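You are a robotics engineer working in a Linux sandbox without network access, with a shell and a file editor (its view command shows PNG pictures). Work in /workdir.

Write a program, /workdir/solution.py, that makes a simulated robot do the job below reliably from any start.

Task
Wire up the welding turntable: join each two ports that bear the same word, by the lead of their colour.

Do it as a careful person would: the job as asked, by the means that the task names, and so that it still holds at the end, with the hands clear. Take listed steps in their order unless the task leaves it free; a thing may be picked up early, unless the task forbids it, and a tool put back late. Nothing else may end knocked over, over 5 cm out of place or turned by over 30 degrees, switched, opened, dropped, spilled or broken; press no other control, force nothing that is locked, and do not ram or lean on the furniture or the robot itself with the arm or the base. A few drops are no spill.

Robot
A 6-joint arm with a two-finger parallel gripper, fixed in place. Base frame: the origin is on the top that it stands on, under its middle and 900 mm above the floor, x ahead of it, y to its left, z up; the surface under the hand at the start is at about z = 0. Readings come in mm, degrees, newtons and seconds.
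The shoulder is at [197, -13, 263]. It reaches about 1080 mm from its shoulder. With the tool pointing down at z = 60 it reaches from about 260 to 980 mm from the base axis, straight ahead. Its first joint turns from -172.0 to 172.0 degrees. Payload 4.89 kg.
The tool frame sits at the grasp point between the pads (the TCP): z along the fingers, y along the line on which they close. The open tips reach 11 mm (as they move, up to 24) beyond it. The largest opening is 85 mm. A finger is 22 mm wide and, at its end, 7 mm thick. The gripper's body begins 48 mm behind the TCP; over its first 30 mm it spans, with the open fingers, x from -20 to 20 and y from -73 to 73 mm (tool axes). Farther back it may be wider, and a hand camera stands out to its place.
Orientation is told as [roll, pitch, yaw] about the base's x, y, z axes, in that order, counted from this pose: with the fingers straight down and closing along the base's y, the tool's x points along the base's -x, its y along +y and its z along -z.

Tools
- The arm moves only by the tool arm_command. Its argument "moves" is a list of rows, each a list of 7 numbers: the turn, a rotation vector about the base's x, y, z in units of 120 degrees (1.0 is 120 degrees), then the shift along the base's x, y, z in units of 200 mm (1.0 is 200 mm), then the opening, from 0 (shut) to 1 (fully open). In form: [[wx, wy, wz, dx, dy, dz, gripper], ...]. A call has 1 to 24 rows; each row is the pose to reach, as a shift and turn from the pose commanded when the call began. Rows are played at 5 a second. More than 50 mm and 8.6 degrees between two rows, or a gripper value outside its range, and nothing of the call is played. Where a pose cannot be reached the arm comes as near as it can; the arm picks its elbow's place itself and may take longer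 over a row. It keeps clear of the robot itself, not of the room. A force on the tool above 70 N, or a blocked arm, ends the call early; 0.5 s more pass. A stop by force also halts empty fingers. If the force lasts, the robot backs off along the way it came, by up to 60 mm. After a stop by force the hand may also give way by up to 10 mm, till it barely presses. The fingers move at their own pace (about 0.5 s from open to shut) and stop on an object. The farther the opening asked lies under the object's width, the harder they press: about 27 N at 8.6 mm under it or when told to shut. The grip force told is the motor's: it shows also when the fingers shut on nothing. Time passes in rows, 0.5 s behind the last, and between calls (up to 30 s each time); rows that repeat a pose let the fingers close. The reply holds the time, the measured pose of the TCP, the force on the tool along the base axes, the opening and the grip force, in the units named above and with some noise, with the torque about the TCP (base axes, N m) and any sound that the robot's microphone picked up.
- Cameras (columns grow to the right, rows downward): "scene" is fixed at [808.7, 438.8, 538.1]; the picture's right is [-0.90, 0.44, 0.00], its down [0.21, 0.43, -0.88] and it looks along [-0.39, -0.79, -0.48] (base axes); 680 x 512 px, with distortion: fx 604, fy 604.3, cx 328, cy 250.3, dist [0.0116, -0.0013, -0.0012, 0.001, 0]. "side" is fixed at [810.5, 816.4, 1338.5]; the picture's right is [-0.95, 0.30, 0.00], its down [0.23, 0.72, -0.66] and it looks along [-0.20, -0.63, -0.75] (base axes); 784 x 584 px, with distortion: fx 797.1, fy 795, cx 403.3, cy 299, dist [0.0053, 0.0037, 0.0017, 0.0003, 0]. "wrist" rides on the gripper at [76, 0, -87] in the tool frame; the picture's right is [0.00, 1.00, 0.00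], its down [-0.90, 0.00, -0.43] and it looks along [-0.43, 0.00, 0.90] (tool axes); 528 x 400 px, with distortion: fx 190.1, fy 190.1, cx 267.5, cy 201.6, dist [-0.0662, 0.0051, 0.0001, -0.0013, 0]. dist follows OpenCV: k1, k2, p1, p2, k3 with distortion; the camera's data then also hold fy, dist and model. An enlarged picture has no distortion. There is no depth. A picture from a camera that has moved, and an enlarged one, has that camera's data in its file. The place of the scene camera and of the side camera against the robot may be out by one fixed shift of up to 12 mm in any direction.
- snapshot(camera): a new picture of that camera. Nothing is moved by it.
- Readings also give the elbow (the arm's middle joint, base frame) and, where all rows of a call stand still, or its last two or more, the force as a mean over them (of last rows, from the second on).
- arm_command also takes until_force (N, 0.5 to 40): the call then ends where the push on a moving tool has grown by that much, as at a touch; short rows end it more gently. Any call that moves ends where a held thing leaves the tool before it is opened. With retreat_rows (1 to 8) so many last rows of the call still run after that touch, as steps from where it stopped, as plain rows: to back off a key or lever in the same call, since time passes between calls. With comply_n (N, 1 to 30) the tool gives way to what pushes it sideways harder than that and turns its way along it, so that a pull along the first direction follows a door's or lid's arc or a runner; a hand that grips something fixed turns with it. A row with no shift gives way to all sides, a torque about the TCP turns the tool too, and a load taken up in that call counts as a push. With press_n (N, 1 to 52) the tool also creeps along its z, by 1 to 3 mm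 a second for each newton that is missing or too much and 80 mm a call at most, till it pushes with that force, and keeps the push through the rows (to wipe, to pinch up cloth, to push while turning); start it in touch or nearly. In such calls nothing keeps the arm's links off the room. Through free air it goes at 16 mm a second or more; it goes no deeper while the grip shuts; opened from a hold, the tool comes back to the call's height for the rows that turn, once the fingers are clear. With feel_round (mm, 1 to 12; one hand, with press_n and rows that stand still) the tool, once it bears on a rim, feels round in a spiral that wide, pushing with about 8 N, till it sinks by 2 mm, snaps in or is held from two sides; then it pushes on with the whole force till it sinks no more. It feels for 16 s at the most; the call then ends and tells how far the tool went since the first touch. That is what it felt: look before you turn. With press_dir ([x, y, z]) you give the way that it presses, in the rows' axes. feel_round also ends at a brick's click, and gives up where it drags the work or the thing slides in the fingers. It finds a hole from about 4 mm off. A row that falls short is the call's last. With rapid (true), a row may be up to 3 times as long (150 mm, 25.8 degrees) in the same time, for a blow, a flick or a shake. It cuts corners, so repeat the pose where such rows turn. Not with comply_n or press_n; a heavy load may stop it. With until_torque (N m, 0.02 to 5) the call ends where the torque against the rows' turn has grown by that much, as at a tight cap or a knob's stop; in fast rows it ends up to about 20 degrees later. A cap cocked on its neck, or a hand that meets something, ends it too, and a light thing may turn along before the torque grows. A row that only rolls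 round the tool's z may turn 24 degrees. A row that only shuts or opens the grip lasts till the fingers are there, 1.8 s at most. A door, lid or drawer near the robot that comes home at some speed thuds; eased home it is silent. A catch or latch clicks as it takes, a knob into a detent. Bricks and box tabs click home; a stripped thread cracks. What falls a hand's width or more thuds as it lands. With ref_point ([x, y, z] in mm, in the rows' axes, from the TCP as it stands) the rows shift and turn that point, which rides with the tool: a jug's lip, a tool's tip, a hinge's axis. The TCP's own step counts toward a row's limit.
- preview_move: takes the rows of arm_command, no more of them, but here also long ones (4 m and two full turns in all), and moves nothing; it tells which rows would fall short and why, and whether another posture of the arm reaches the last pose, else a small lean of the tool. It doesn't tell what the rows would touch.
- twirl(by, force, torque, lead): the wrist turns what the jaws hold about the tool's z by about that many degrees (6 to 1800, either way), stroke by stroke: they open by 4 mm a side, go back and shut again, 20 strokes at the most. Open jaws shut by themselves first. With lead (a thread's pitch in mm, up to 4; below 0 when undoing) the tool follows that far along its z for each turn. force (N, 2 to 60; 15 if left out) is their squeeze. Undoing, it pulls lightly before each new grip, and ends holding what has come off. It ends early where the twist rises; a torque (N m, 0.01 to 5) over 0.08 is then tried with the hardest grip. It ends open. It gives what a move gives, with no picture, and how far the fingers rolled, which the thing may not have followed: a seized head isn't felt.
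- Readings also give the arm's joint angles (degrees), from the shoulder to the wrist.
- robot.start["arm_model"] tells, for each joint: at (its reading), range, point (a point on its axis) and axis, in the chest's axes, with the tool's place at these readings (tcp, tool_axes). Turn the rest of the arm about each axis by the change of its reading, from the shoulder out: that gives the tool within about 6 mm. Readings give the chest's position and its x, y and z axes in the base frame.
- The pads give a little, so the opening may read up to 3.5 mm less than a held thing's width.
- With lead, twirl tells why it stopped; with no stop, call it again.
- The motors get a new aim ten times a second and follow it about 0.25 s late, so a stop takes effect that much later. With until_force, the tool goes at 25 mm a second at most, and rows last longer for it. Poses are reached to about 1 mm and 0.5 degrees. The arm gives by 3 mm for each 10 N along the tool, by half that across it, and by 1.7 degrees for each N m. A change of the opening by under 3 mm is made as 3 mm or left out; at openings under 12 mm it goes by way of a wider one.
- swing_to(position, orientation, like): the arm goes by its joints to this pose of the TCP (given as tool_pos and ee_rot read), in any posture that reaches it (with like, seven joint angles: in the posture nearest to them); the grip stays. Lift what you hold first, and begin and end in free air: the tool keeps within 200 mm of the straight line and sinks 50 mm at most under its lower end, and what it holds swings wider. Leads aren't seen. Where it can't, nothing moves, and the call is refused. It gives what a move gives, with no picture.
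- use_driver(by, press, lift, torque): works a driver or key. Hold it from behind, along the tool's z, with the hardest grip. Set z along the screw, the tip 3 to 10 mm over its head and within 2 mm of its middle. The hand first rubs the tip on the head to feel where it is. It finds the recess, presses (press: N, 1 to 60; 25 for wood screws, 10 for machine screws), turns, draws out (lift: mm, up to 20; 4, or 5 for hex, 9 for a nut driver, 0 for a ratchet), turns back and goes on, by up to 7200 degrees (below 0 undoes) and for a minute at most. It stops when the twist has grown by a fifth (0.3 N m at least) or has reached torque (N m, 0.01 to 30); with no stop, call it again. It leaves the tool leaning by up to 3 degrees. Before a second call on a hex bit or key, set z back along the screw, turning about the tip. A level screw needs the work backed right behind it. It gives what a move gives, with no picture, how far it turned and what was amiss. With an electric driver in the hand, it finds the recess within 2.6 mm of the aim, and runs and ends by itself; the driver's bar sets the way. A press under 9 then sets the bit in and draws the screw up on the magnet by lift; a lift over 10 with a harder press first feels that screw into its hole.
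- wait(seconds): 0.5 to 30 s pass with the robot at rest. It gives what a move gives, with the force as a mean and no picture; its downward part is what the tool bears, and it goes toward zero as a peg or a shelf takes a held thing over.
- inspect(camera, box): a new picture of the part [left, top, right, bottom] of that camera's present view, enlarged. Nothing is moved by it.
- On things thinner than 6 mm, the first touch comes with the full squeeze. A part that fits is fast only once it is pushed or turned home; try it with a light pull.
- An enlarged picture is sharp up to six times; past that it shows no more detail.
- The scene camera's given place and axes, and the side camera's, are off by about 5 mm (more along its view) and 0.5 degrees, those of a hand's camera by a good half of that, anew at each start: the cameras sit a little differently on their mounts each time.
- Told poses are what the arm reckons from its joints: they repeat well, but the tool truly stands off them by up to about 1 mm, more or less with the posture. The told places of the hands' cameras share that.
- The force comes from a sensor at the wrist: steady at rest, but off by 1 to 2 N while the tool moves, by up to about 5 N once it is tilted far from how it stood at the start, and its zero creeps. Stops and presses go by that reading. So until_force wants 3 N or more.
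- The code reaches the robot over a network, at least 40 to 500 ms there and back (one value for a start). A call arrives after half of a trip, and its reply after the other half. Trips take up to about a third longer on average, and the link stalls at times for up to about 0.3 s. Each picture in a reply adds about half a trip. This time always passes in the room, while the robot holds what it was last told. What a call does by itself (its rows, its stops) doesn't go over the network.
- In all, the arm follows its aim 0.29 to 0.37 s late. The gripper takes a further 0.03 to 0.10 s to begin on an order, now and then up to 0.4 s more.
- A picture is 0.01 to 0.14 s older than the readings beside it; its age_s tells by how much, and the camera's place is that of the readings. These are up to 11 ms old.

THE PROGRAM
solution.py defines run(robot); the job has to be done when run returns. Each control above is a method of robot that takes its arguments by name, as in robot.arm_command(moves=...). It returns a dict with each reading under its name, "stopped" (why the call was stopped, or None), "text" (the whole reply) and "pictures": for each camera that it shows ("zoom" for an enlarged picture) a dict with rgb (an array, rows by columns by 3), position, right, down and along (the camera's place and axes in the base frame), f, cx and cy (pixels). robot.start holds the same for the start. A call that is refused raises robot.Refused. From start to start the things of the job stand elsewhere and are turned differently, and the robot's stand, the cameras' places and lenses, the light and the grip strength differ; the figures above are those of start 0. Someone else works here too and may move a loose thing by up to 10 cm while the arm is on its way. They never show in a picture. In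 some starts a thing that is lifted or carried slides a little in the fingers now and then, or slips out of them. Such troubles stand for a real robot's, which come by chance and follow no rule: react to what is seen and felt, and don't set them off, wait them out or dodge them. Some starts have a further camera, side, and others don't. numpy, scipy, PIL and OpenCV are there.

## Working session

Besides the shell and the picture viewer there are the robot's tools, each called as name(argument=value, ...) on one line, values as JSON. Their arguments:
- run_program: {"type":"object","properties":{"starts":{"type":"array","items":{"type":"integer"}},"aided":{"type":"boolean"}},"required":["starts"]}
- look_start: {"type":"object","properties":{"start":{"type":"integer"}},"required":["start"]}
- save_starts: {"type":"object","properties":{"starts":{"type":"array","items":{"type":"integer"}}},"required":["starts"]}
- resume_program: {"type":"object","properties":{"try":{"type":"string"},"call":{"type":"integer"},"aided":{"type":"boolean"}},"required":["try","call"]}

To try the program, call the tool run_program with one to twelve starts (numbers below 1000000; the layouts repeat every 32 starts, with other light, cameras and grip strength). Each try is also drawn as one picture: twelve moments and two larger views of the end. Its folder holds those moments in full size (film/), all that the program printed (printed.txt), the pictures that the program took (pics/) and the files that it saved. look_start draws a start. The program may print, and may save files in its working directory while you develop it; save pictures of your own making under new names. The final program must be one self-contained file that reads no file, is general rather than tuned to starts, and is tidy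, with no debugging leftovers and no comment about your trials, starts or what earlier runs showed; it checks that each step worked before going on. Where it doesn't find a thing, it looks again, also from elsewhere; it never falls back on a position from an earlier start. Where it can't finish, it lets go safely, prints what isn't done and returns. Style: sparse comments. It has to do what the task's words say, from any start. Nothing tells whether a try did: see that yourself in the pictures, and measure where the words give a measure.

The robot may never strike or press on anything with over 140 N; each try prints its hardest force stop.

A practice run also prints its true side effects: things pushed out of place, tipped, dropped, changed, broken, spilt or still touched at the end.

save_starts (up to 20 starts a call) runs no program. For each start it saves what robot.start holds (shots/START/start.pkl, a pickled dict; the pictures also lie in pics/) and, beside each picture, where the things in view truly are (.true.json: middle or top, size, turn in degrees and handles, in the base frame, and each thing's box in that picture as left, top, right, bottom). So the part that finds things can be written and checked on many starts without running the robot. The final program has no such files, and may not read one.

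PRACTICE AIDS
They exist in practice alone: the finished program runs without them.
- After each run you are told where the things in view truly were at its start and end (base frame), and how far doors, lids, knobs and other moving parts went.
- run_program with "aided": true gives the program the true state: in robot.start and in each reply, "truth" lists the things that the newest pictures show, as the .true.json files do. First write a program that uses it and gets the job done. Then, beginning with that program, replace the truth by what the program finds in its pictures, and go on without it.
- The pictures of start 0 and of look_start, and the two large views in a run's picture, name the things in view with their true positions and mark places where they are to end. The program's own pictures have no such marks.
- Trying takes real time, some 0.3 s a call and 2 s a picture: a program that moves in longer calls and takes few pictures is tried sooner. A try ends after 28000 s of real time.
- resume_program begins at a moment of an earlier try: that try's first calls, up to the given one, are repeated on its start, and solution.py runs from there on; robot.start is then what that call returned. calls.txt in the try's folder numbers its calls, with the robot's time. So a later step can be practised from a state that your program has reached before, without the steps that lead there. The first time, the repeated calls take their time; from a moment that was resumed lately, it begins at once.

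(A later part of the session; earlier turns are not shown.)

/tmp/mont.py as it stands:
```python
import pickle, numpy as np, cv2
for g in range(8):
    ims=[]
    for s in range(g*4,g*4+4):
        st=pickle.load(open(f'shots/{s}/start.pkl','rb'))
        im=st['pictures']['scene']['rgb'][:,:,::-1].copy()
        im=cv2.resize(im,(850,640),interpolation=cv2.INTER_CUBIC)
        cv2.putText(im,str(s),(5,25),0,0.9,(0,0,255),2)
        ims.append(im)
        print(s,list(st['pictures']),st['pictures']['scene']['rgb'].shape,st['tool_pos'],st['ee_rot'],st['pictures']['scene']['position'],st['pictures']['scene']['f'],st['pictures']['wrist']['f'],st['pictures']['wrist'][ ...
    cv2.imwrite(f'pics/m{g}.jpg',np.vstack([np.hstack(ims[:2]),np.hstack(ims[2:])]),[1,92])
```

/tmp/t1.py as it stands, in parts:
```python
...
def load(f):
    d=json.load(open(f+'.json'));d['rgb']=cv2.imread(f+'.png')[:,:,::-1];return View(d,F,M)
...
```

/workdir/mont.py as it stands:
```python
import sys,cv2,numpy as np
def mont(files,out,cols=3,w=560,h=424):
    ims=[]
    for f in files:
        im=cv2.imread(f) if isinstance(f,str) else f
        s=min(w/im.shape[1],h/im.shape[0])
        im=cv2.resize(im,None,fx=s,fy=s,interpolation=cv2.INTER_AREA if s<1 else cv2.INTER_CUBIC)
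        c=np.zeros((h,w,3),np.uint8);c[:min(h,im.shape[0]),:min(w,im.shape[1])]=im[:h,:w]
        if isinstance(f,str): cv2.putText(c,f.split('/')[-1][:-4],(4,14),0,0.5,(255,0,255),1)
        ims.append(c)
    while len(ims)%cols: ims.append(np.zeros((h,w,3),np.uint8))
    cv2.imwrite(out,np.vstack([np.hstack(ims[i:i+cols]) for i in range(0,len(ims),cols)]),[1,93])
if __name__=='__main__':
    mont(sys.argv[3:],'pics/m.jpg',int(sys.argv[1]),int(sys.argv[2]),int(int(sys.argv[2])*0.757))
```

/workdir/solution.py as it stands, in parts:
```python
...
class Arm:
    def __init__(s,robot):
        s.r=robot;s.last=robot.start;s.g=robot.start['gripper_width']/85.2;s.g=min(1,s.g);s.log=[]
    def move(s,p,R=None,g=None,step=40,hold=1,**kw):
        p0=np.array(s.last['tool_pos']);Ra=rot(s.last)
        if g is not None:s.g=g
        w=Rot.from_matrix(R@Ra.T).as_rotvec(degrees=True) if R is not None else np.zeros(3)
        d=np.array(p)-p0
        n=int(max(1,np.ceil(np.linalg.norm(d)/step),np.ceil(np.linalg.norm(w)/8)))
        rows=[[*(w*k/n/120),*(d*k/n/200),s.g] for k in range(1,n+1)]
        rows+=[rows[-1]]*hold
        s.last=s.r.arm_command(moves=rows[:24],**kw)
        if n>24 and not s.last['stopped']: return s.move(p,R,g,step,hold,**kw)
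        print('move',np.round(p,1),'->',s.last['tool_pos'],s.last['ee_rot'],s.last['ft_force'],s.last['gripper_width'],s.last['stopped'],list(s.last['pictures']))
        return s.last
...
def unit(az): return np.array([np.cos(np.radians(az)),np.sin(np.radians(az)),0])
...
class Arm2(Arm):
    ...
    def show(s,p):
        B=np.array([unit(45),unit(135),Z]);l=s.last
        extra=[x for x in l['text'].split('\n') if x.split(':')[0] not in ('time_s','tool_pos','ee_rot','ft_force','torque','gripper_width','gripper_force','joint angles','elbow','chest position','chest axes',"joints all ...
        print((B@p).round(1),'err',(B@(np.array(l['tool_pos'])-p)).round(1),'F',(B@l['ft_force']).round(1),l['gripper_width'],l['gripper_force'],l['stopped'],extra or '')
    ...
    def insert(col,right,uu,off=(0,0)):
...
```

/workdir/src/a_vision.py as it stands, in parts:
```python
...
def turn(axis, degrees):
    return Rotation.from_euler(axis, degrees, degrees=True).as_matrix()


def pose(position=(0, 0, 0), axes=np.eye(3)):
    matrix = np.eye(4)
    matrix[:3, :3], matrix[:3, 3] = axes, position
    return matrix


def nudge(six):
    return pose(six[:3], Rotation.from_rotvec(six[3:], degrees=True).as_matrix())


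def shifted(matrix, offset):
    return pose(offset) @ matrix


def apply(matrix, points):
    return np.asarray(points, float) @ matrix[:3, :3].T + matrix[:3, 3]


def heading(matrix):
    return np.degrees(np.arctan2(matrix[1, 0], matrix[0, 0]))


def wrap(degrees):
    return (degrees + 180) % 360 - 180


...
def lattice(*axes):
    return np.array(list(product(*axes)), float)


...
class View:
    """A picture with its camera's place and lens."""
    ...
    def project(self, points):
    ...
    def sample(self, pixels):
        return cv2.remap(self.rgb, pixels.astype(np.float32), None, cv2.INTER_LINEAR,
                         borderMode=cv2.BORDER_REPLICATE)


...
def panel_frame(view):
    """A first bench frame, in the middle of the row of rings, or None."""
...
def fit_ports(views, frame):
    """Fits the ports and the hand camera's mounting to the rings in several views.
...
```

```bash
cd /workdir; cat > /tmp/lay.py <<'E'
import sys,json,time,pickle;sys.path.insert(0,'.')
exec(open('src/a_vision.py').read())
from mont import mont
ims=[]
Fs={}
for s in range(32):
    st=pickle.load(open(f'shots/{s}/start.pkl','rb'))
    F=panel_frame(View(st['pictures']['scene']))
    Fs[s]=F
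    v=View(st['pictures']['side'],F)
    xs=np.arange(-100,330,1.6);ys=np.arange(-430,520,1.6)
    P=np.stack([*np.meshgrid(xs,ys,indexing='ij'),np.full((len(xs),len(ys)),4.)],-1)
    im=v.sample(v.project(P))[:,:,::-1].astype(np.uint8).copy()
    cv2.putText(im,f'{s} {heading(F):.0f}',(4,20),0,0.7,(255,0,255),2)
    ims.append(im)
h,w=ims[0].shape[:2]
mont(ims[:18],'pics/m0.jpg',3,w,h);mont(ims[18:],'pics/m1.jpg',3,w,h)
pickle.dump(Fs,open('/tmp/Fs.pkl','wb'))
E
python3 /tmp/lay.py
```

```text
(no output)
```

View /workdir/pics/m0.jpg

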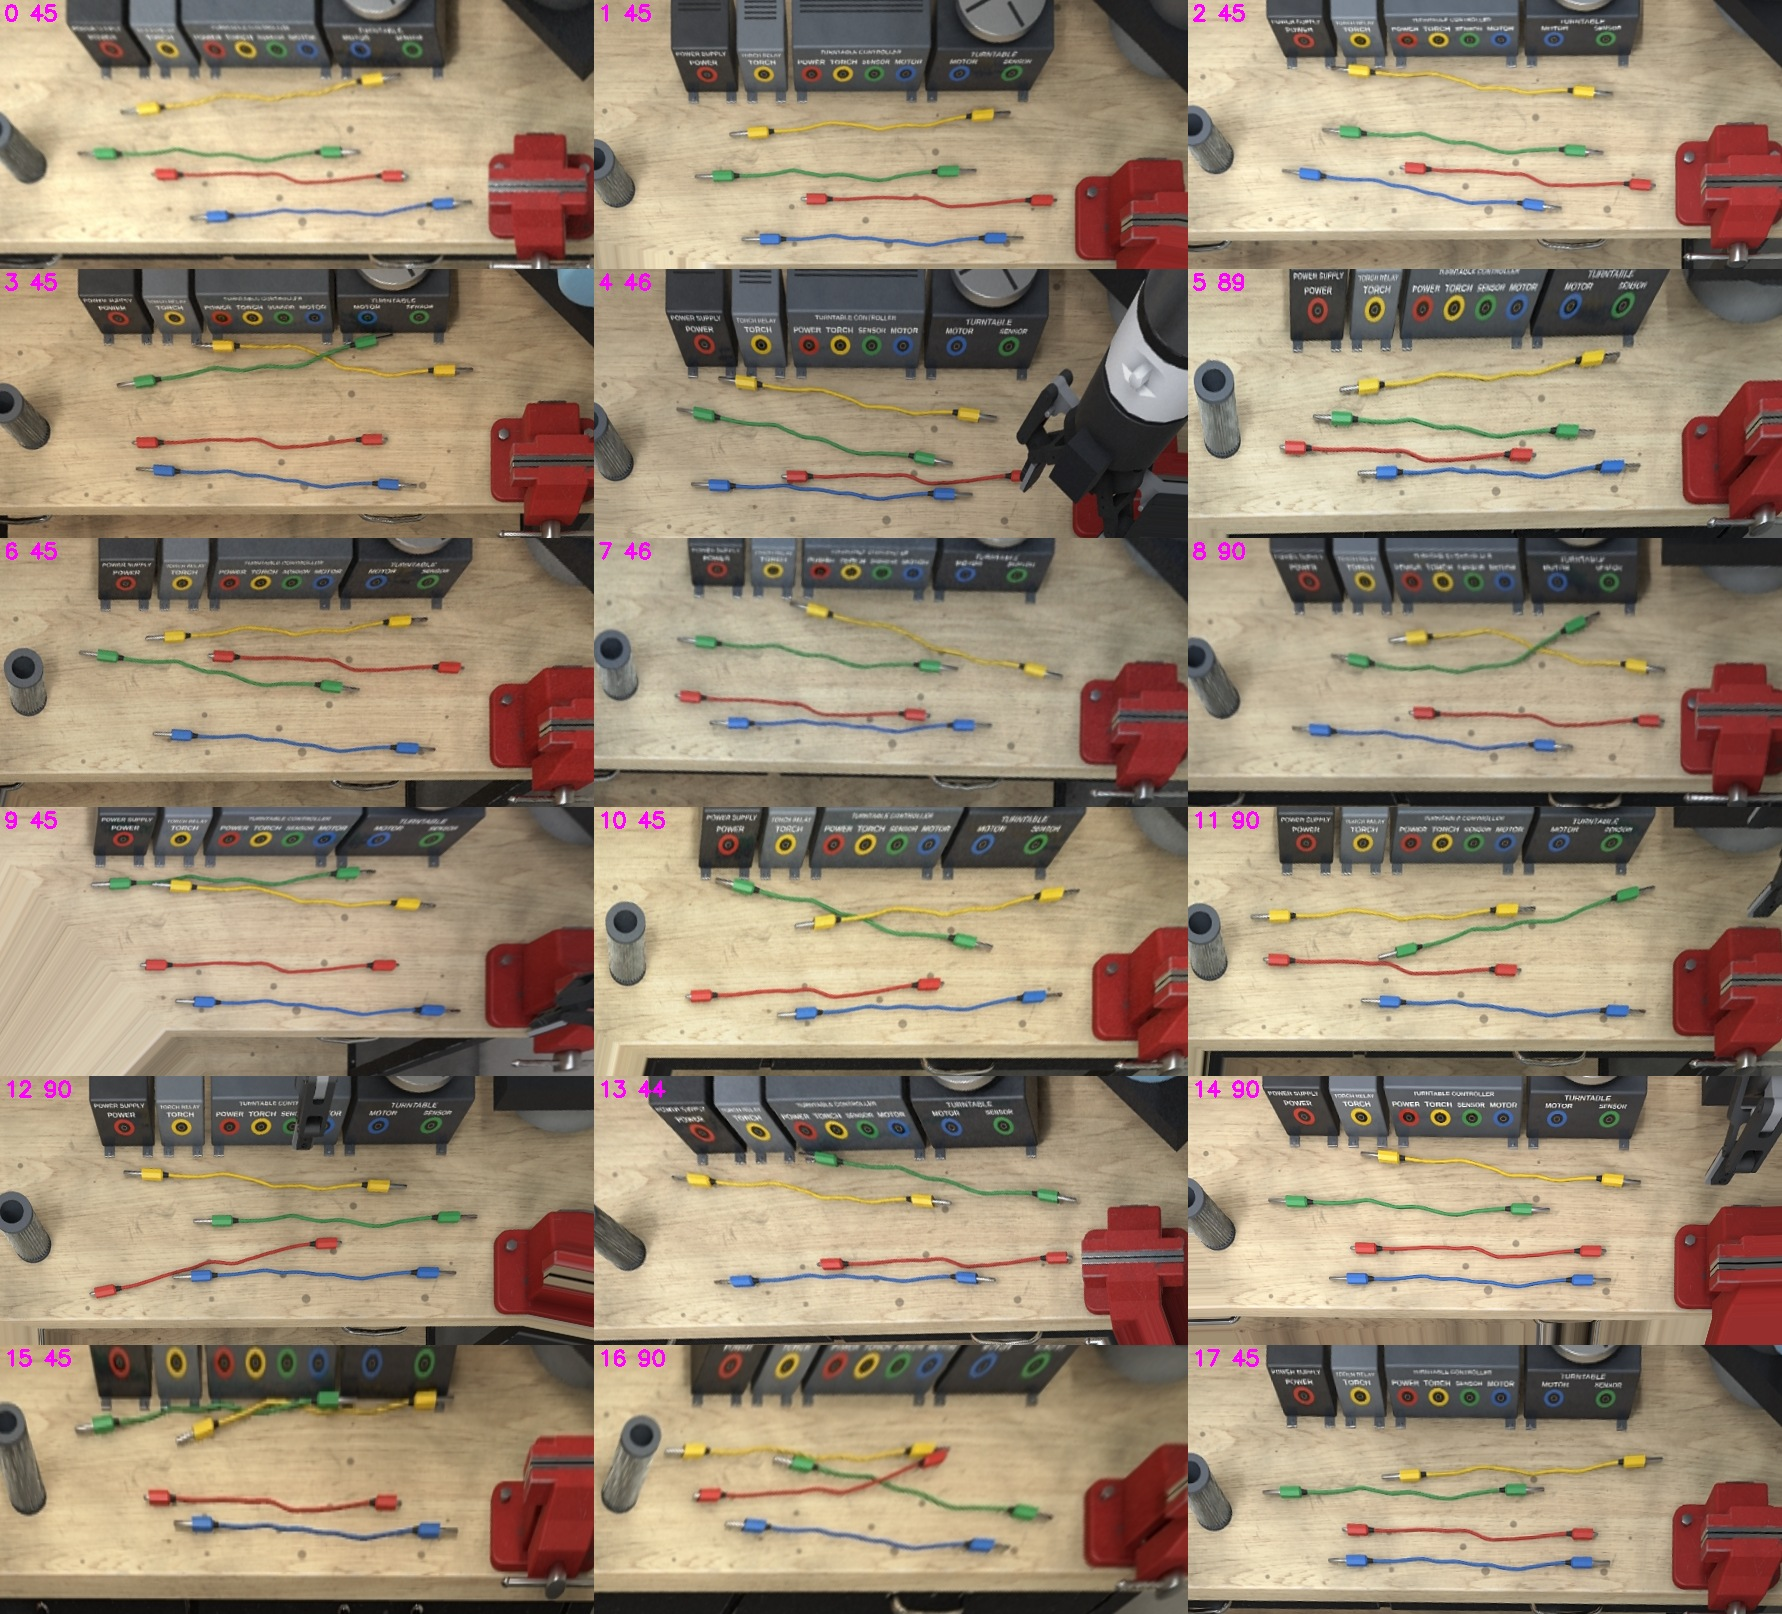

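View /workdir/pics/m1.jpg

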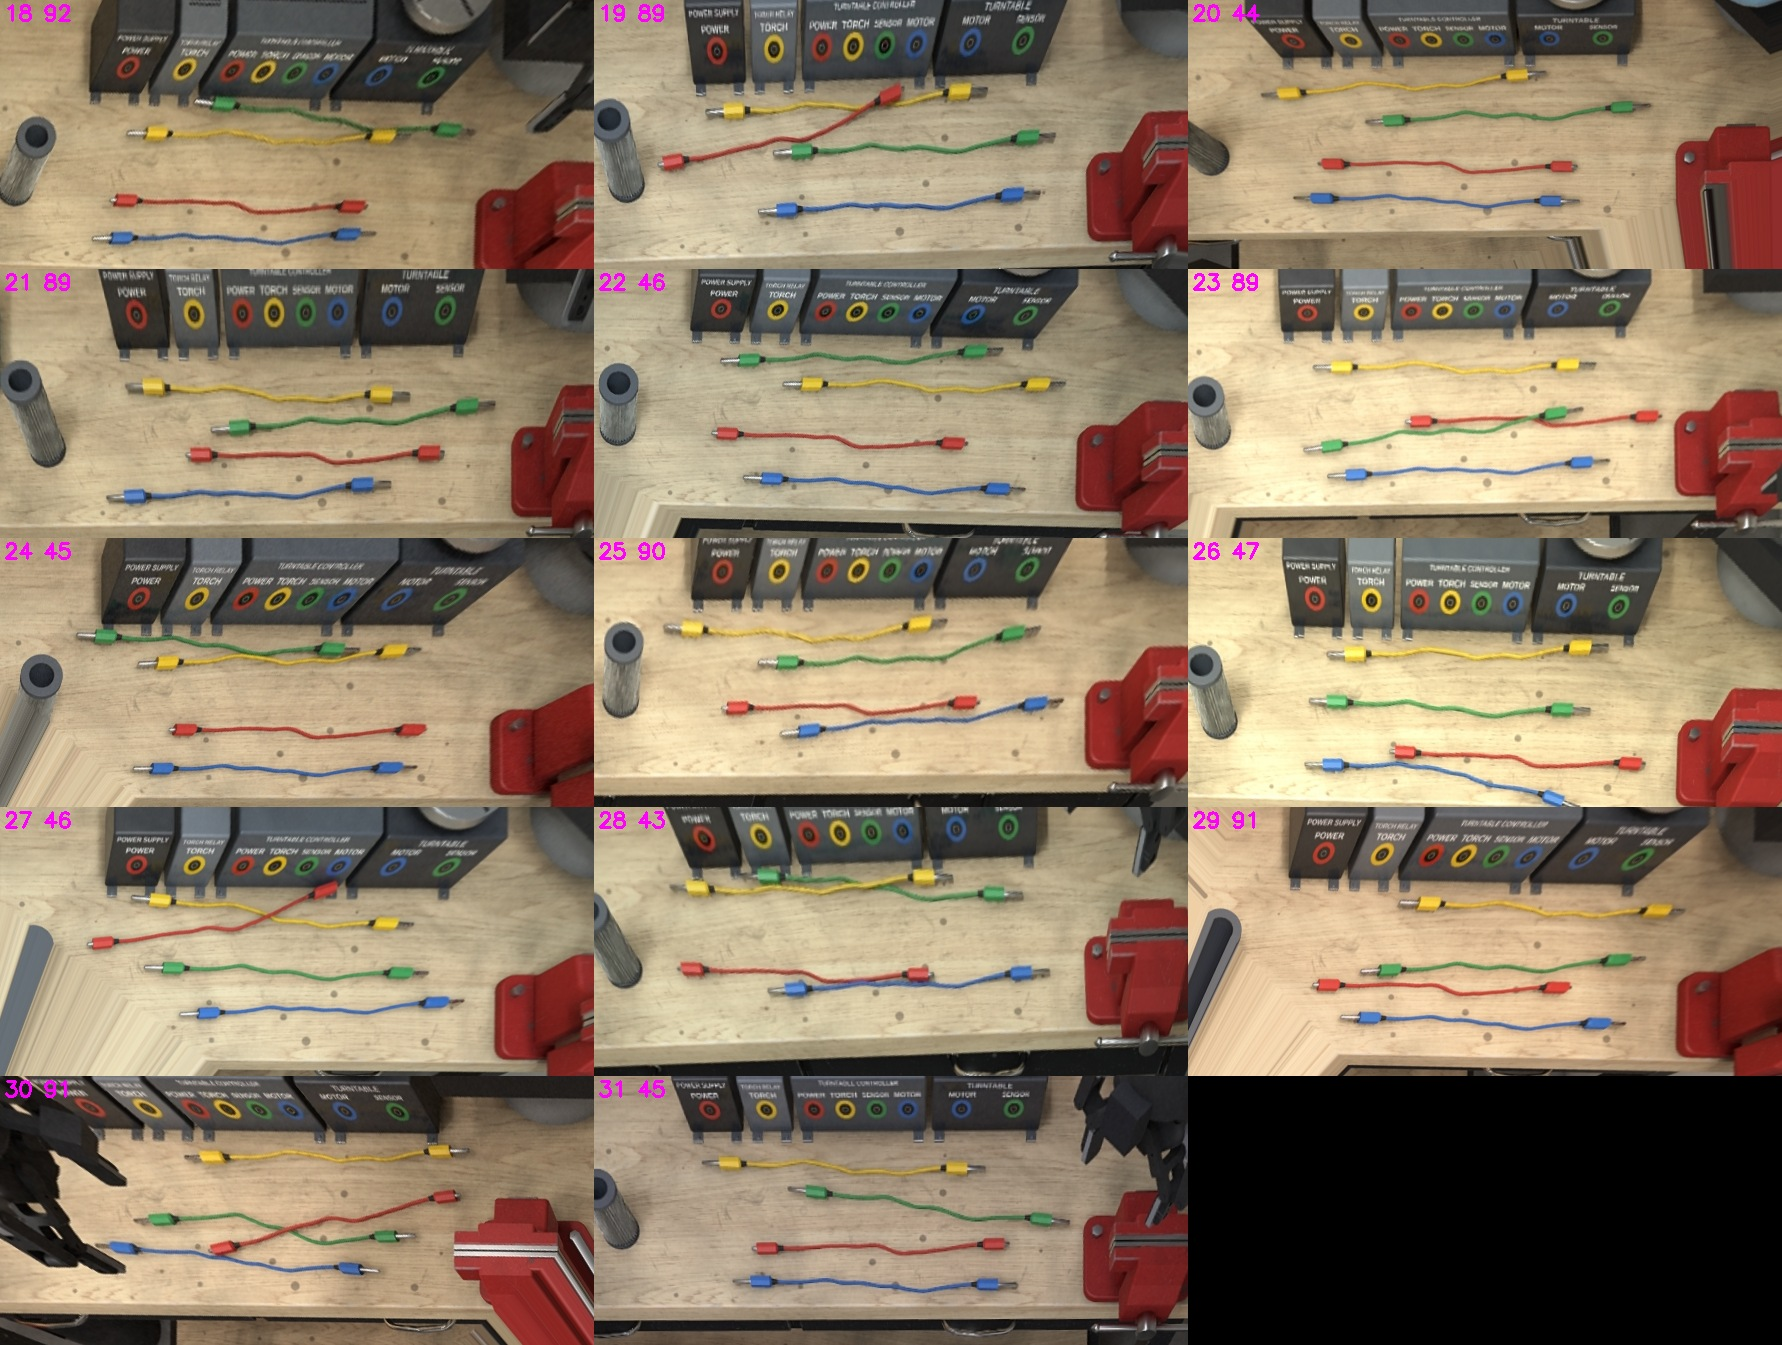

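```bash
cd /workdir; cat > src/c_arm.py <<'E'
# The arm

DOWN = np.diag([1.0, -1.0, -1.0])
TIP = 24.0
TRAVEL_HEIGHT = 175.0


def hand(azimuth, lean=0.0, roll=0.0):
    """Tool axes with the camera on the side of azimuth and the top leaning that way."""
    return turn("z", azimuth) @ turn("y", lean) @ turn("x", roll) @ DOWN


def azimuth_and_tilt(tool):
    quaternion = Rotation.from_matrix(tool[:3, :3] @ DOWN).as_quat()
    azimuth = 2 * np.degrees(np.arctan2(quaternion[2], quaternion[3]))
    tilt = Rotation.from_matrix(turn("z", -azimuth) @ tool[:3, :3] @ DOWN)
    return azimuth, tilt.as_rotvec(degrees=True)


def raised(tool, height):
    return shifted(tool, Z * max(0.0, height - tool[2, 3]))


class Arm:
    """Moves the tool through poses of the bench frame."""

    def __init__(self, robot):
        self.robot, self.reply, self.frame = robot, robot.start, np.eye(4)
        self.aim = self.tool
        self.opening = min(85.0, self.width)
        model = robot.start["arm_model"]
        points = np.array(model["point"], float) + robot.start["chest position"]
        axes = np.array(model["axis"], float)
        wrist = points[6] + axes[6] * (axes[6] @ (points[5] - points[6]))
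        self.shoulder = points[0]
        self.hand_length = norm(np.add(model["tcp"], robot.start["chest position"]) - wrist)
        self.side_step = (wrist - points[0]) @ axes[1]
        self.wrist_link = norm(wrist - points[5])

    @property
    def tool(self):
        axes = turn("xyz", self.reply["ee_rot"]) @ np.diag([-1.0, 1.0, -1.0])
        return inv(self.frame) @ pose(self.reply["tool_pos"], axes)

    @property
    def force(self):
        return self.frame[:3, :3].T @ np.array(self.reply["ft_force"], float)

    @property
    def width(self):
        return self.reply["gripper_width"]

    def set_frame(self, frame):
        self.aim = inv(frame) @ self.frame @ self.aim
        self.frame = frame

    def posture(self, tool):
        """The first and the last joint's angle, and how far the elbow has to span."""
        tool = self.frame @ tool
        wrist = tool[:3, 3] - self.hand_length * tool[:3, 2] - self.shoulder
        slew = np.arctan2(wrist[1], wrist[0]) - np.arcsin(min(1, self.side_step / norm(wrist[:2])))
        across = np.array([-np.sin(slew), np.cos(slew), 0])
        link = unit(np.cross(tool[:3, 2], across))
        roll = np.arctan2(link @ tool[:3, 1], -link @ tool[:3, 0])
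        span = norm(wrist - self.side_step * across - self.wrist_link * link)
        return np.degrees(slew), np.degrees(roll), span

    def reaches(self, tool):
        _, roll, span = self.posture(tool)
        return abs(roll) < 169 and 130 < span < 800

    def swing(self, start, end):
        """The turn about the vertical that keeps the last joint within its range."""
        short = wrap(azimuth_and_tilt(end)[0] - azimuth_and_tilt(start)[0])
        slew, roll, _ = np.subtract(self.posture(end), self.posture(start))
        return short + 360 * round((slew - roll - short) / 360)

    def route(self, start, end, pace):
        (azimuth, tilt), (_, last_tilt) = azimuth_and_tilt(start), azimuth_and_tilt(end)
        swing, shift = self.swing(start, end), end[:3, 3] - start[:3, 3]
        angle = abs(swing) + 1.6 * norm(last_tilt - tilt)
        count = int(np.ceil(max(1, norm(shift) / pace, angle / min(8, pace / 3 + 1))))
        return [pose(start[:3, 3] + share * shift, turn("z", azimuth + share * swing)
                     @ nudge([0, 0, 0, *(tilt + share * (last_tilt - tilt))])[:3, :3] @ DOWN)
                for share in np.arange(1, count + 1) / count]

    def row(self, target):
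        axes = self.frame[:3, :3]
        spin = Rotation.from_matrix(target[:3, :3] @ self.aim[:3, :3].T).as_rotvec(degrees=True)
        return [*(axes @ spin / 120).tolist(),
                *(axes @ (target[:3, 3] - self.aim[:3, 3]) / 200).tolist(), self.opening / 85]

    def move(self, *targets, pace=45, rest=0, **options):
        """Returns whether the tool got through without a stop."""
        path = [self.aim]
        for target in targets:
            path += self.route(path[-1], target, pace)
        path = path[1:] + [path[-1]] * rest
        for first in range(0, len(path), 20):
            batch = path[first:first + 20]
            self.reply = self.robot.arm_command(moves=[self.row(p) for p in batch], **options)
            self.aim = batch[-1]
            trace_move(self, options)  # DEBUG
            strayed = norm(self.tool[:3, 3] - self.aim[:3, 3]) > 5 + 0.4 * norm(self.force)
            if self.reply["stopped"] or "out of reach" in self.reply["text"] or strayed:
                self.aim = self.tool
                return False
        return True

    def grip(self, opening):
        self.opening = float(opening)
        self.move(rest=3)

    def travel(self, target):
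        """Goes up, across and down again."""
        over = raised(target, TRAVEL_HEIGHT)
        stops = [raised(self.aim, TRAVEL_HEIGHT), over, target]
        return self.move(*stops, rest=1)
E
cat > src/d_bench.py <<'E'
# Finding the ports

class Unfinished(Exception):
    """The job cannot go on."""


class Bench:
    """The arm with its hand camera, and the ports that it has found."""

    def __init__(self, robot):
        self.robot, self.arm = robot, Arm(robot)
        self.mount, self.wood, self.ports = np.eye(4), None, None
        self.camera = inv(self.arm.tool) @ View(robot.start["pictures"]["wrist"]).told

    def look(self, camera="wrist"):
        picture = self.robot.snapshot(camera=camera)["pictures"][camera]
        mount = self.mount if camera == "wrist" else np.eye(4)
        return View(picture, self.arm.frame, mount, self.wood if camera == "wrist" else None)

    def zoom(self, points):
        """An enlarged picture from the hand that holds these points."""
        lens = View(self.robot.start["pictures"]["wrist"], wood=WOOD)
        lens.told = self.arm.tool @ self.camera
        lens.place(np.eye(4), self.mount)
        pixels, size = lens.project(points), np.array(lens.rgb.shape[1::-1])
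        half = np.clip(np.ptp(pixels, axis=0) / 2, size / 12, size / 2)
        middle = np.clip((pixels.min(0) + pixels.max(0)) / 2, half, size - half)
        box = np.r_[middle - half, middle + half].round().astype(int).tolist()
        picture = self.robot.inspect(camera="wrist", box=box)["pictures"]["zoom"]
        return View(picture, self.arm.frame, self.mount, self.wood)

    def viewpoint(self, eye, azimuth, lean=0.0):
        axes = hand(azimuth, lean)
        return pose(eye - axes @ self.camera[:3, 3], axes)

    def circle_to(self, target):
        """Goes round the robot's own foot, high above the bench."""
        arm = self.arm
        height = max(arm.aim[2, 3], target[2, 3], 330)
        ends = [(arm.frame @ p)[:3, 3] - arm.shoulder for p in (arm.aim, target)]
        bearings = [np.degrees(np.arctan2(end[1], end[0])) for end in ends]
        stops = [raised(arm.aim, height)]
        axes = [p[:3, :3] for p in arm.route(arm.aim, target, 45)]
        for share in (0.25, 0.5, 0.75):
            radius = np.interp(share, (0, 1), [norm(end[:2]) for end in ends])
            place = arm.shoulder + turn("z", np.interp(share, (0, 1), bearings)) @ X * radius
            stop = pose([*apply(inv(arm.frame), place)[:2], height], axes[int(share * len(axes))])
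            stops.append(stop)
        return arm.move(*stops, raised(target, height), target, rest=1)

    def views_of_the_room(self):
        pictures = self.robot.start["pictures"]
        fixed = [camera for camera in ("scene", "side") if camera in pictures]
        for camera in (*fixed, "wrist"):
            yield View(pictures[camera])
        for bearing, side in product((0, -35, 35, -70, 70), (110, -110)):
            eye = turn("z", bearing) @ (520, 0, 440)
            self.circle_to(self.viewpoint(eye, bearing + side, 20))
            for camera in (*fixed, "wrist"):
                yield self.look(camera)

    def find_ports(self):
        arm = self.arm
        for view in self.views_of_the_room():
            frame = panel_frame(view)
            if frame is not None:
                arm.set_frame(frame)
                if self.centre_on_panel() and self.measure_ports():
                    return
                arm.set_frame(np.eye(4))
        raise Unfinished("the ports were not found")

    def centre_on_panel(self):
        for _ in range(3):
            self.circle_to(self.viewpoint((250, 0, 290), 0, 25))
            change = panel_frame(self.look())
            trace("centre", None if change is None else (change[:2, 3].round(1), round(heading(change), 1)))  # DEBUG
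            if change is None:
                return False
            self.arm.set_frame(self.arm.frame @ change)
            if norm(change[:3, 3]) < 70:
                return True
        return False

    def measure_ports(self):
        """Views from both sides of the hand also show how its camera is mounted."""
        views = []
        for shift in (0, 35):
            for x, y, z, azimuth, lean in ((170, -150, 160, 0, 35), (170, 0, 160, 0, 35),
                                           (170, 160, 160, 0, 35), (150, 150, 210, 80, 0),
                                           (130, 130, 210, 180, -35), (130, -130, 210, 180, -35)):
                self.arm.travel(self.viewpoint((x + shift, y, z + shift), azimuth, lean))
                views.append(self.look())
            fit = fit_ports(views, self.arm.frame)
            if fit is not None:
                frame, self.mount, self.ports = fit
                self.arm.set_frame(frame)
                return True
        return False
E
cat > src/z_debug.py <<'E'
import pickle as _pickle, time as _time
_T0 = _time.time()
_STD = ('time_s','tool_pos','ee_rot','ft_force','torque','gripper_width','gripper_force','joint angles','elbow','chest position','chest axes',"joints allow a turn about the tool's z of", "mean force")
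_LOG = []
def trace(*a):
    _LOG.append(" ".join(str(x) for x in a))
    open("trace.txt", "a").write(_LOG[-1] + "\n")
def trace_move(arm, options):
    r = arm.reply
    extra = [x[:110] for x in r['text'].split('\n') if x.split(':')[0] not in _STD]
    az, tilt = azimuth_and_tilt(arm.aim)
    trace("   t%.0f" % r['time_s'], arm.aim[:3, 3].round(1), "az%.0f" % wrap(az), tilt[:2].round(), "err", (arm.tool - arm.aim)[:3, 3].round(1), "F", arm.force.round(1), "w", arm.width, "j7 %.0f" % r['joint angles'][-1], options or "", extra or "")
def dump(name, thing):
    _pickle.dump(thing, open(name + ".pkl", "wb"))
def show(T):
    return "%s %s" % (T[:3, 3].round(1), Rotation.from_matrix(T[:3, :3]).as_euler('xyz', degrees=True).round(1))
np.set_printoptions(suppress=True, linewidth=200)
E
cat > build.py <<'E'
import sys,glob,re
final='final' in sys.argv
extra=[a for a in sys.argv[1:] if a.endswith('.py')]
parts=[f for f in sorted(glob.glob('src/*.py')) if not (final and 'debug' in f)]+extra
text='\n\n\n'.join(open(f).read().strip('\n') for f in parts)+'\n'
if final: text=''.join(l for l in text.splitlines(True) if not l.rstrip().endswith('# DEBUG'))
open('solution.py','w').write(text)
compile(text,'solution.py','exec');print(len(text.splitlines()),'lines')
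E
mkdir -p exp; cat > exp/survey.py <<'E'
def run(robot):
    b = Bench(robot)
    b.find_ports()
    trace(show(b.arm.frame), show(b.mount), {c: np.round(p, 1).tolist() for c, p in b.ports.items()})
    views = []
    for y in (-260, 0, 260):
        b.arm.travel(b.viewpoint((100, y, 360), 180))
        views.append(b.zoom(lattice((-15, 320), (y - 230, y + 230), (0,))))
    r = robot.preview_move(moves=[b.arm.row(pose((20, 233, 60), hand(0, 0))), b.arm.row(pose((20, 233, 60), hand(0, 20))), b.arm.row(pose((20, 300, 60), hand(0, 0)))])
    trace(r)
    dump("survey", dict(views=[v.__dict__ for v in views], frame=b.arm.frame, mount=b.mount, ports=b.ports))
    print(_LOG[-2][:150], b.arm.reply['time_s'], round(_time.time() - _T0))
E
python3 build.py exp/survey.py
python3 - <<'E'
import pickle,numpy as np
Fs=pickle.load(open('/tmp/Fs.pkl','rb'))
for s in range(32):
    st=pickle.load(open(f'/workdir/shots/{s}/start.pkl','rb'))
    I=np.linalg.inv(Fs[s]);print(s,(I@[*st['tool_pos'],1])[:3].round(),st['ee_rot'],round(st['joint angles'][0]),round(st['joint angles'][-1]),(I@[60,0,0,1])[:2].round(),end=' | ' if s%2==0 else '\n')
E
```

```text
603 lines
0 [-250.  156.  287.] [0.0, 0.0, 0.0] -95 -95 [-70. 476.] | 1 [ 64.  44. 313.] [-0.1, 0.0, 0.0] -49 -49 [-41. 454.]
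2 [-260.  153.  329.] [-0.1, 0.0, 0.0] -95 -95 [-86. 476.] | 3 [-10. -83. 326.] [-0.1, 0.0, -0.1] -51 -50 [-91. 477.]
4 [477. 203. 300.] [0.0, 0.0, 0.0] 4 4 [-21. 473.] | 5 [-182. -133.  314.] [0.0, 0.0, -0.1] -21 -21 [-122.  423.]
6 [ 94. -57. 334.] [0.0, 0.0, 0.0] -39 -39 [-92. 474.] | 7 [ 22. -24. 337.] [0.0, 0.0, 0.0] -48 -48 [-81. 475.]
8 [-227.   10.  361.] [0.0, 0.0, 0.0] -32 -32 [-125.  419.] | 9 [391. 159. 321.] [0.0, 0.0, -0.1] 0 0 [-101.  472.]
10 [-142.   67.  352.] [0.0, 0.0, 0.0] -72 -72 [-84. 477.] | 11 [309. 232. 369.] [0.0, 0.1, -0.1] 52 52 [-123.  399.]
12 [166.   5. 276.] [0.0, 0.0, 0.0] 19 19 [-120.  411.] | 13 [ 51. -71. 364.] [0.0, 0.0, 0.0] -46 -46 [-81. 476.]
14 [252. 269. 328.] [-0.1, -0.1, -0.1] 45 45 [-119.  454.] | 15 [117.  79. 299.] [-0.1, -0.1, 0.0] -35 -35 [-86. 467.]
16 [472. 257. 305.] [-0.1, 0.0, 0.0] 65 65 [-133.  392.] | 17 [  6. -88. 316.] [0.0, 0.0, 0.0] -50 -50 [-72. 465.]
18 [388.  28. 345.] [0.0, 0.0, 0.0] 40 40 [-64. 383.] | 19 [-47.  63. 365.] [0.0, 0.0, -0.1] -13 -13 [-104.  451.]
20 [-208.   51.  306.] [0.0, 0.0, 0.0] -77 -77 [-105.  471.] | 21 [394. 301. 324.] [0.1, 0.0, 0.0] 59 59 [-93. 433.]
22 [-189.   47.  282.] [-0.1, -0.1, -0.1] -78 -78 [-68. 462.] | 23 [466. 316. 313.] [-0.1, 0.0, 0.1] 64 64 [-135.  457.]
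24 [-113. -112.  282.] [0.0, 0.0, 0.0] -64 -64 [-57. 476.] | 25 [-85. -61. 348.] [0.0, 0.0, 0.0] -11 -11 [-123.  443.]
26 [ 82.  98. 333.] [0.0, 0.2, 0.0] -48 -48 [-23. 468.] | 27 [ -1. -64. 286.] [0.0, 0.0, 0.0] -53 -53 [-56. 487.]
28 [410. 329. 366.] [0.0, 0.0, 0.0] 12 12 [-96. 473.] | 29 [328. 175. 333.] [0.0, 0.0, 0.1] 42 42 [-95. 456.]
30 [339.  91. 301.] [-0.1, 0.0, 0.1] 43 43 [-138.  410.] | 31 [388. 295. 385.] [0.0, -0.1, 0.0] 10 10 [-90. 468.]
```

run_program(starts=[15,30,5])

```text
start 15: the program ran to its end; ended at 44 s after 24 calls; force stops 0; side effects: none; picture: runs/007_start15/film.png
truly, at the start (base frame, mm): red lead middle [570.0, -152.0, 3.0]; red plug middle [694.0, -281.0, 7.0], turned -136.0 degrees; red plug middle [446.0, -23.0, 7.0], turned -136.0 degrees; yellow lead middle [423.0, -213.0, 5.0]; yellow plug middle [580.0, -312.0, 8.0], turned -119.0 degrees; yellow plug middle [282.0, -88.0, 8.0], turned -129.0 degrees; blue lead middle [552.0, -74.0, 3.0]; blue plug middle [682.0, -210.0, 7.0], turned -136.0 degrees; blue plug middle [421.0, 63.0, 7.0], turned -136.0 degrees; green lead middle [533.0, -320.0, 5.0]; green plug middle [685.0, -431.0, 7.0], turned -124.0 degrees; green plug middle [395.0, -191.0, 12.0], turned -128.0 degrees; right workbench drawer middle [372.0, -82.0, -122.0], slid to 0.0 (shut 0.0, open 415.0); vice jaw middle [333.0, 220.0, 70.0], slid to 0.0 (shut 0.0, open 80.0)
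truly, at the end (base frame, mm): red lead middle [570.0, -152.0, 3.0]; red plug middle [694.0, -281.0, 7.0], turned -136.0 degrees; red plug middle [446.0, -23.0, 7.0], turned -136.0 degrees; yellow lead middle [423.0, -213.0, 5.0]; yellow plug middle [580.0, -312.0, 8.0], turned -119.0 degrees; yellow plug middle [282.0, -88.0, 8.0], turned -129.0 degrees; blue lead middle [552.0, -74.0, 3.0]; blue plug middle [682.0, -210.0, 7.0], turned -136.0 degrees; blue plug middle [421.0, 63.0, 7.0], turned -136.0 degrees; green lead middle [533.0, -320.0, 5.0]; green plug middle [685.0, -431.0, 7.0], turned -124.0 degrees; green plug middle [395.0, -191.0, 12.0], turned -128.0 degrees; vice jaw middle [333.0, 220.0, 70.0], slid to 0.0 (shut 0.0, open 80.0); vice screw bar middle [385.0, 272.0, 46.0], turned to -0.0 degrees (shut 0.0, open 200.0); right workbench drawer middle [372.0, -82.0, -122.0], slid to 0.0 (shut 0.0, open 415.0)
truly, parts that move: right workbench drawer slides from 0 (shut) to 415 (open) mm: 0 at the start, 0 to 0 on the way, 0 at the end; vice jaw slides from 0 (shut) to 80 (open) mm: 0 at the start, 0 to 0 on the way, 0 at the end; left workbench drawer slides from 0 (shut) to 415 (open) mm: 0 at the start, 0 to 0 on the way, 0 at the end; vice screw bar turns from 0 (shut) to 200 (open) degrees: -0 at the start, -0 to -0 on the way, -0 at the end
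   t43 [176.8 260.  273.3] az-180 [0. 0.] err [-0.8  0.3 -0.2] F [-0.4 -0.3  0. ] w 85.1 j7 -62   43.2 16

start 30: the program ran to its end; ended at 49 s after 24 calls; force stops 0; side effects: none; picture: runs/007_start30/film.png
truly, at the start (base frame, mm): red lead middle [347.0, 271.0, 5.0]; red plug middle [520.0, 317.0, 7.0], turned -77.0 degrees; red plug middle [172.0, 232.0, 7.0], turned -82.0 degrees; yellow lead middle [359.0, 167.0, 3.0]; yellow plug middle [548.0, 175.0, 7.0], turned -88.0 degrees; yellow plug middle [170.0, 159.0, 7.0], turned -88.0 degrees; blue lead middle [498.0, 335.0, 3.0]; blue plug middle [687.0, 319.0, 7.0], turned -94.0 degrees; blue plug middle [310.0, 348.0, 7.0], turned -94.0 degrees; green lead middle [441.0, 283.0, 3.0]; green plug middle [627.0, 275.0, 7.0], turned -86.0 degrees; green plug middle [254.0, 295.0, 7.0], turned -88.0 degrees; vice jaw middle [30.0, 390.0, 70.0], slid to 0.0 (shut 0.0, open 80.0); vice screw bar middle [30.0, 465.0, 46.0], turned to -0.0 degrees (shut 0.0, open 200.0)
truly, at the end (base frame, mm): red lead middle [347.0, 271.0, 5.0]; red plug middle [520.0, 317.0, 7.0], turned -77.0 degrees; red plug middle [172.0, 232.0, 7.0], turned -82.0 degrees; yellow lead middle [359.0, 167.0, 3.0]; yellow plug middle [548.0, 175.0, 7.0], turned -88.0 degrees; yellow plug middle [170.0, 159.0, 7.0], turned -88.0 degrees; blue lead middle [498.0, 335.0, 3.0]; blue plug middle [687.0, 319.0, 7.0], turned -94.0 degrees; blue plug middle [310.0, 348.0, 7.0], turned -94.0 degrees; green lead middle [441.0, 283.0, 3.0]; green plug middle [627.0, 275.0, 7.0], turned -86.0 degrees; green plug middle [254.0, 295.0, 7.0], turned -88.0 degrees; vice jaw middle [30.0, 390.0, 70.0], slid to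 0.0 (shut 0.0, open 80.0); vice screw bar middle [30.0, 465.0, 46.0], turned to -0.0 degrees (shut 0.0, open 200.0); right workbench drawer middle [271.0, 205.0, -122.0], slid to 0.0 (shut 0.0, open 415.0)
truly, parts that move: vice jaw slides from 0 (shut) to 80 (open) mm: 0 at the start, 0 to 0 on the way, 0 at the end; vice screw bar turns from 0 (shut) to 200 (open) degrees: -0 at the start, -0 to -0 on the way, -0 at the end; right workbench drawer slides from 0 (shut) to 415 (open) mm: 0 at the start, 0 to 0 on the way, 0 at the end; left workbench drawer slides from 0 (shut) to 415 (open) mm: 0 at the start, 0 to 0 on the way, 0 at the end
   t48 [176.5 259.5 273.4] az-180 [0. 0.] err [ -0.1 -18.7  -0.3] F [-0.7 -0.6 -0.1] w 85.3 j7 -51  ["out of reach, approached as far as the arm can:  47.7 18

start 5: the program ran to its end; ended at 37 s after 24 calls; force stops 0; side effects: none; picture: runs/007_start5/film.png
truly, at the start (base frame, mm): red lead middle [555.0, 312.0, 3.0]; red plug middle [734.0, 304.0, 7.0], turned -93.0 degrees; red plug middle [377.0, 321.0, 7.0], turned -93.0 degrees; yellow lead middle [439.0, 189.0, 3.0]; yellow plug middle [626.0, 209.0, 7.0], turned -84.0 degrees; yellow plug middle [251.0, 169.0, 7.0], turned -84.0 degrees; blue lead middle [411.0, 344.0, 3.0]; blue plug middle [600.0, 346.0, 7.0], turned -90.0 degrees; blue plug middle [222.0, 343.0, 7.0], turned -90.0 degrees; green lead middle [481.0, 272.0, 3.0]; green plug middle [669.0, 258.0, 7.0], turned -94.0 degrees; green plug middle [292.0, 285.0, 7.0], turned -94.0 degrees; hammer middle [350.0, -120.0, 16.0], turned 0.0 degrees; ear defenders middle [900.0, -120.0, 41.0], turned -90.0 degrees; brass wing nut middle [947.0, 133.0, 91.0], turned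 -180.0 degrees
truly, at the end (base frame, mm): red lead middle [555.0, 312.0, 3.0]; red plug middle [734.0, 304.0, 7.0], turned -93.0 degrees; red plug middle [377.0, 321.0, 7.0], turned -93.0 degrees; yellow lead middle [439.0, 189.0, 3.0]; yellow plug middle [626.0, 209.0, 7.0], turned -84.0 degrees; yellow plug middle [251.0, 169.0, 7.0], turned -84.0 degrees; blue lead middle [411.0, 344.0, 3.0]; blue plug middle [600.0, 346.0, 7.0], turned -90.0 degrees; blue plug middle [222.0, 343.0, 7.0], turned -90.0 degrees; green lead middle [481.0, 272.0, 3.0]; green plug middle [669.0, 258.0, 7.0], turned -94.0 degrees; green plug middle [292.0, 285.0, 7.0], turned -94.0 degrees; vice jaw middle [30.0, 390.0, 70.0], slid to 0.0 (shut 0.0, open 80.0); vice screw bar middle [30.0, 465.0, 46.0], turned to -0.0 degrees (shut 0.0, open 200.0); right workbench drawer middle [271.0, 205.0, -122.0], slid to 0.0 (shut 0.0, open 415.0)
truly, parts that move: right workbench drawer slides from 0 (shut) to 415 (open) mm: 0 at the start, 0 to 0 on the way, 0 at the end; vice jaw slides from 0 (shut) to 80 (open) mm: 0 at the start, 0 to 0 on the way, 0 at the end; vice screw bar turns from 0 (shut) to 200 (open) degrees: -0 at the start, -0 to -0 on the way, -0 at the end; left workbench drawer slides from 0 (shut) to 415 (open) mm: 0 at the start, 0 to 0 on the way, 0 at the end
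   t37 [176.  260.  273.4] az-180 [0. 0.] err [ -0.5 -29.5  -0.9] F [-0.1 -0.1 -0.2] w 85.1 j7 -52  ["out of reach, approached as far as the arm can:  36.8 15
```

```bash
cd /workdir; ls runs; cat runs/*_start15/trace.txt | cut -c1-900
```

```text
003_start0
004_start0
005_start0
006_start0
007_start15
007_start30
007_start5
   t5 [139.9  12.  330. ] az18 [ 0. 22.] err [ 0.   0.1 -0.4] F [ 0.6 -0.   0.1] w 85.1 j7 93  
   t7 [143.7   0.  243.9] az0 [ 0. 25.] err [-0.2 -0.3 -0.4] F [ 0.5 -0.2  0.5] w 85.1 j7 114  
centre (array([ 0.7, -5.5]), np.float64(-0.8))
   t10 [  57.3 -150.   133. ] az0 [ 0. 35.] err [-0.3 -0.2  0.2] F [ 0.9 -0.8  0.2] w 85.1 j7 106  
   t13 [ 57.3   0.  133. ] az0 [ 0. 35.] err [-0.4  0.4  0.6] F [ 1.1 -0.6  0.1] w 85.1 j7 111  
   t15 [ 57.3 160.  133. ] az0 [ 0. 35.] err [-0.4  0.6  0.2] F [ 0.7 -0.4  0.1] w 85.1 j7 119  
   t21 [136.6  74.3 123.3] az80 [0. 0.] err [-0.1 -0.1 -0.1] F [0.3 0.1 0.5] w 85.1 j7 23  
   t22 [136.6  74.3 123.3] az80 [0. 0.] err [-0.1 -0.1  0.2] F [0.3 0.1 0.4] w 85.1 j7 23  
   t27 [142.5 124.4 175. ] az170 [ -0. -32.] err [0.  0.3 0.2] F [ 0.5 -0.5  0.1] w 85.1 j7 -46  
   t29 [143.2 130.   94.9] az-180 [  0. -35.] err [-0.2  0.2 -0.5] F [ 1.  -0.6  0.2] w 85.1 j7 -52  
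   t32 [ 143.2 -130.    94.9] az-180 [  0. -35.] err [-0.1  0.   0.3] F [ 1.1 -0.6  0.4] w 85.1 j7 -65  
[ 453.8 -273.9    0. ] [ 0.   0.  44.9] [ 0.6  0.2 12.8] [-0.3 -0.1 -0.1] {'red': [[0.0, -232.2, 39.8], [0.0, -72.0, 39.7]], 'yellow': [[0.0, -145.0, 39.7], [0.0, -24.0, 39.7]], 'green': [[0.0, 24.0, 39.7], [0.0, 233.9, 39.7]], 'blue': [[0.0, 72.0, 39.6], [0.0, 154.0, 39.7]]}
   t37 [ 176.8 -260.   273.3] az-180 [0. 0.] err [-0.4  0.3 -0.1] F [-0.3  0.4 -0.2] w 85.1 j7 -80  
   t40 [176.8  -0.  273.3] az-180 [0. 0.] err [-0.2  0.5 -0.3] F [ 0.  -0.3 -0.2] w 85.1 j7 -75  
   t43 [176.8 260.  273.3] az-180 [0. 0.] err [-0.8  0.3 -0.2] F [-0.4 -0.3  0. ] w 85.1 j7 -62  
{'stopped': None, 'text': "would fall short: row 1, 2, 3 (row 1: the arm would meet the robot's body; short by 40.0 mm and 27.0 degrees; another posture of the arm reaches the last pose)", 'would fall short': "row 1, 2, 3 (row 1: the arm would meet the robot's body; short by 40.0 mm and 27.0 degrees; another posture of the arm reaches the last pose)", 'pictures': {}}
```

```bash
cd /workdir; for s in 30 5; do grep -E "red|would|out of reach" runs/007_start$s/trace.txt | cut -c1-420; done; grep -h "out of reach" runs/007_start5/calls.txt | cut -c1-500; tail -3 runs/007_start5/calls.txt | cut -c1-300; python3 - <<'E'
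import pickle,sys
sys.path.insert(0,'.')
exec(open('src/a_vision.py').read())
from mont import mont
ims=[]
for s in (15,30,5):
    d=pickle.load(open(f'runs/007_start{s}/survey.pkl','rb'))
    for v in d['views']: ims.append(v['rgb'][:,:,::-1].astype(np.uint8).copy())
mont(ims,'pics/m.jpg',3,528,400)
E
```

```text
[468.3 128.3   0. ] [ 0.   0.  90.1] [-3.2  3.1  4.1] [-0.2 -0.2 -0.2] {'red': [[0.0, -227.6, 39.9], [0.0, -67.8, 39.9]], 'yellow': [[0.0, -140.8, 39.9], [0.0, -19.9, 39.9]], 'green': [[0.0, 28.0, 39.9], [0.0, 238.0, 39.7]], 'blue': [[0.0, 76.0, 39.8], [0.0, 158.1, 39.8]]}
   t48 [176.5 259.5 273.4] az-180 [0. 0.] err [ -0.1 -18.7  -0.3] F [-0.7 -0.6 -0.1] w 85.3 j7 -51  ["out of reach, approached as far as the arm can: row 7 (row 7: the arm would meet the robot's body; short by 19"]
{'stopped': None, 'text': "would fall short: row 1, 2, 3 (row 1: the arm would meet the robot's body; short by 70.0 mm and 48.0 degrees; no clear posture reaches the last pose from here; it does with the tool turned by [0.0, 15.0, 0.0] degrees about the base axes)", 'would fall short': "row 1, 2, 3 (row 1: the arm would meet the robot's body; short by 70.0 mm and 48.0 degrees; no clear posture reaches the last pose f
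[458.9 128.2   0. ] [ 0.   0.  90.1] [ 3.   1.9 -2.2] [ 0.4  0.2 -0.2] {'red': [[0.0, -237.4, 39.6], [0.0, -77.5, 39.6]], 'yellow': [[0.0, -150.5, 39.6], [0.0, -29.6, 39.6]], 'green': [[0.0, 18.4, 39.6], [0.0, 228.6, 39.6]], 'blue': [[0.0, 66.4, 39.6], [0.0, 148.5, 39.7]]}
   t37 [176.  260.  273.4] az-180 [0. 0.] err [ -0.5 -29.5  -0.9] F [-0.1 -0.1 -0.2] w 85.1 j7 -52  ["out of reach, approached as far as the arm can: row 7 (row 7: the arm would meet the robot's body; short by 30"]
{'stopped': None, 'text': 'would fall short: row 1, 2, 3 (row 1: joint 6 at its end (1 is at the shoulder); short by 107.0 mm and 73.0 degrees; no clear posture reaches the last pose from here; it does with the tool turned by [0.0, 15.0, 0.0] degrees about the base axes)', 'would fall short': 'row 1, 2, 3 (row 1: joint 6 at its end (1 is at the shoulder); short by 107.0 mm and 73.0 degrees; no clear posture reaches t
22 36.8 s arm_command
23 36.9 s inspect
24 37.0 s preview_move
```

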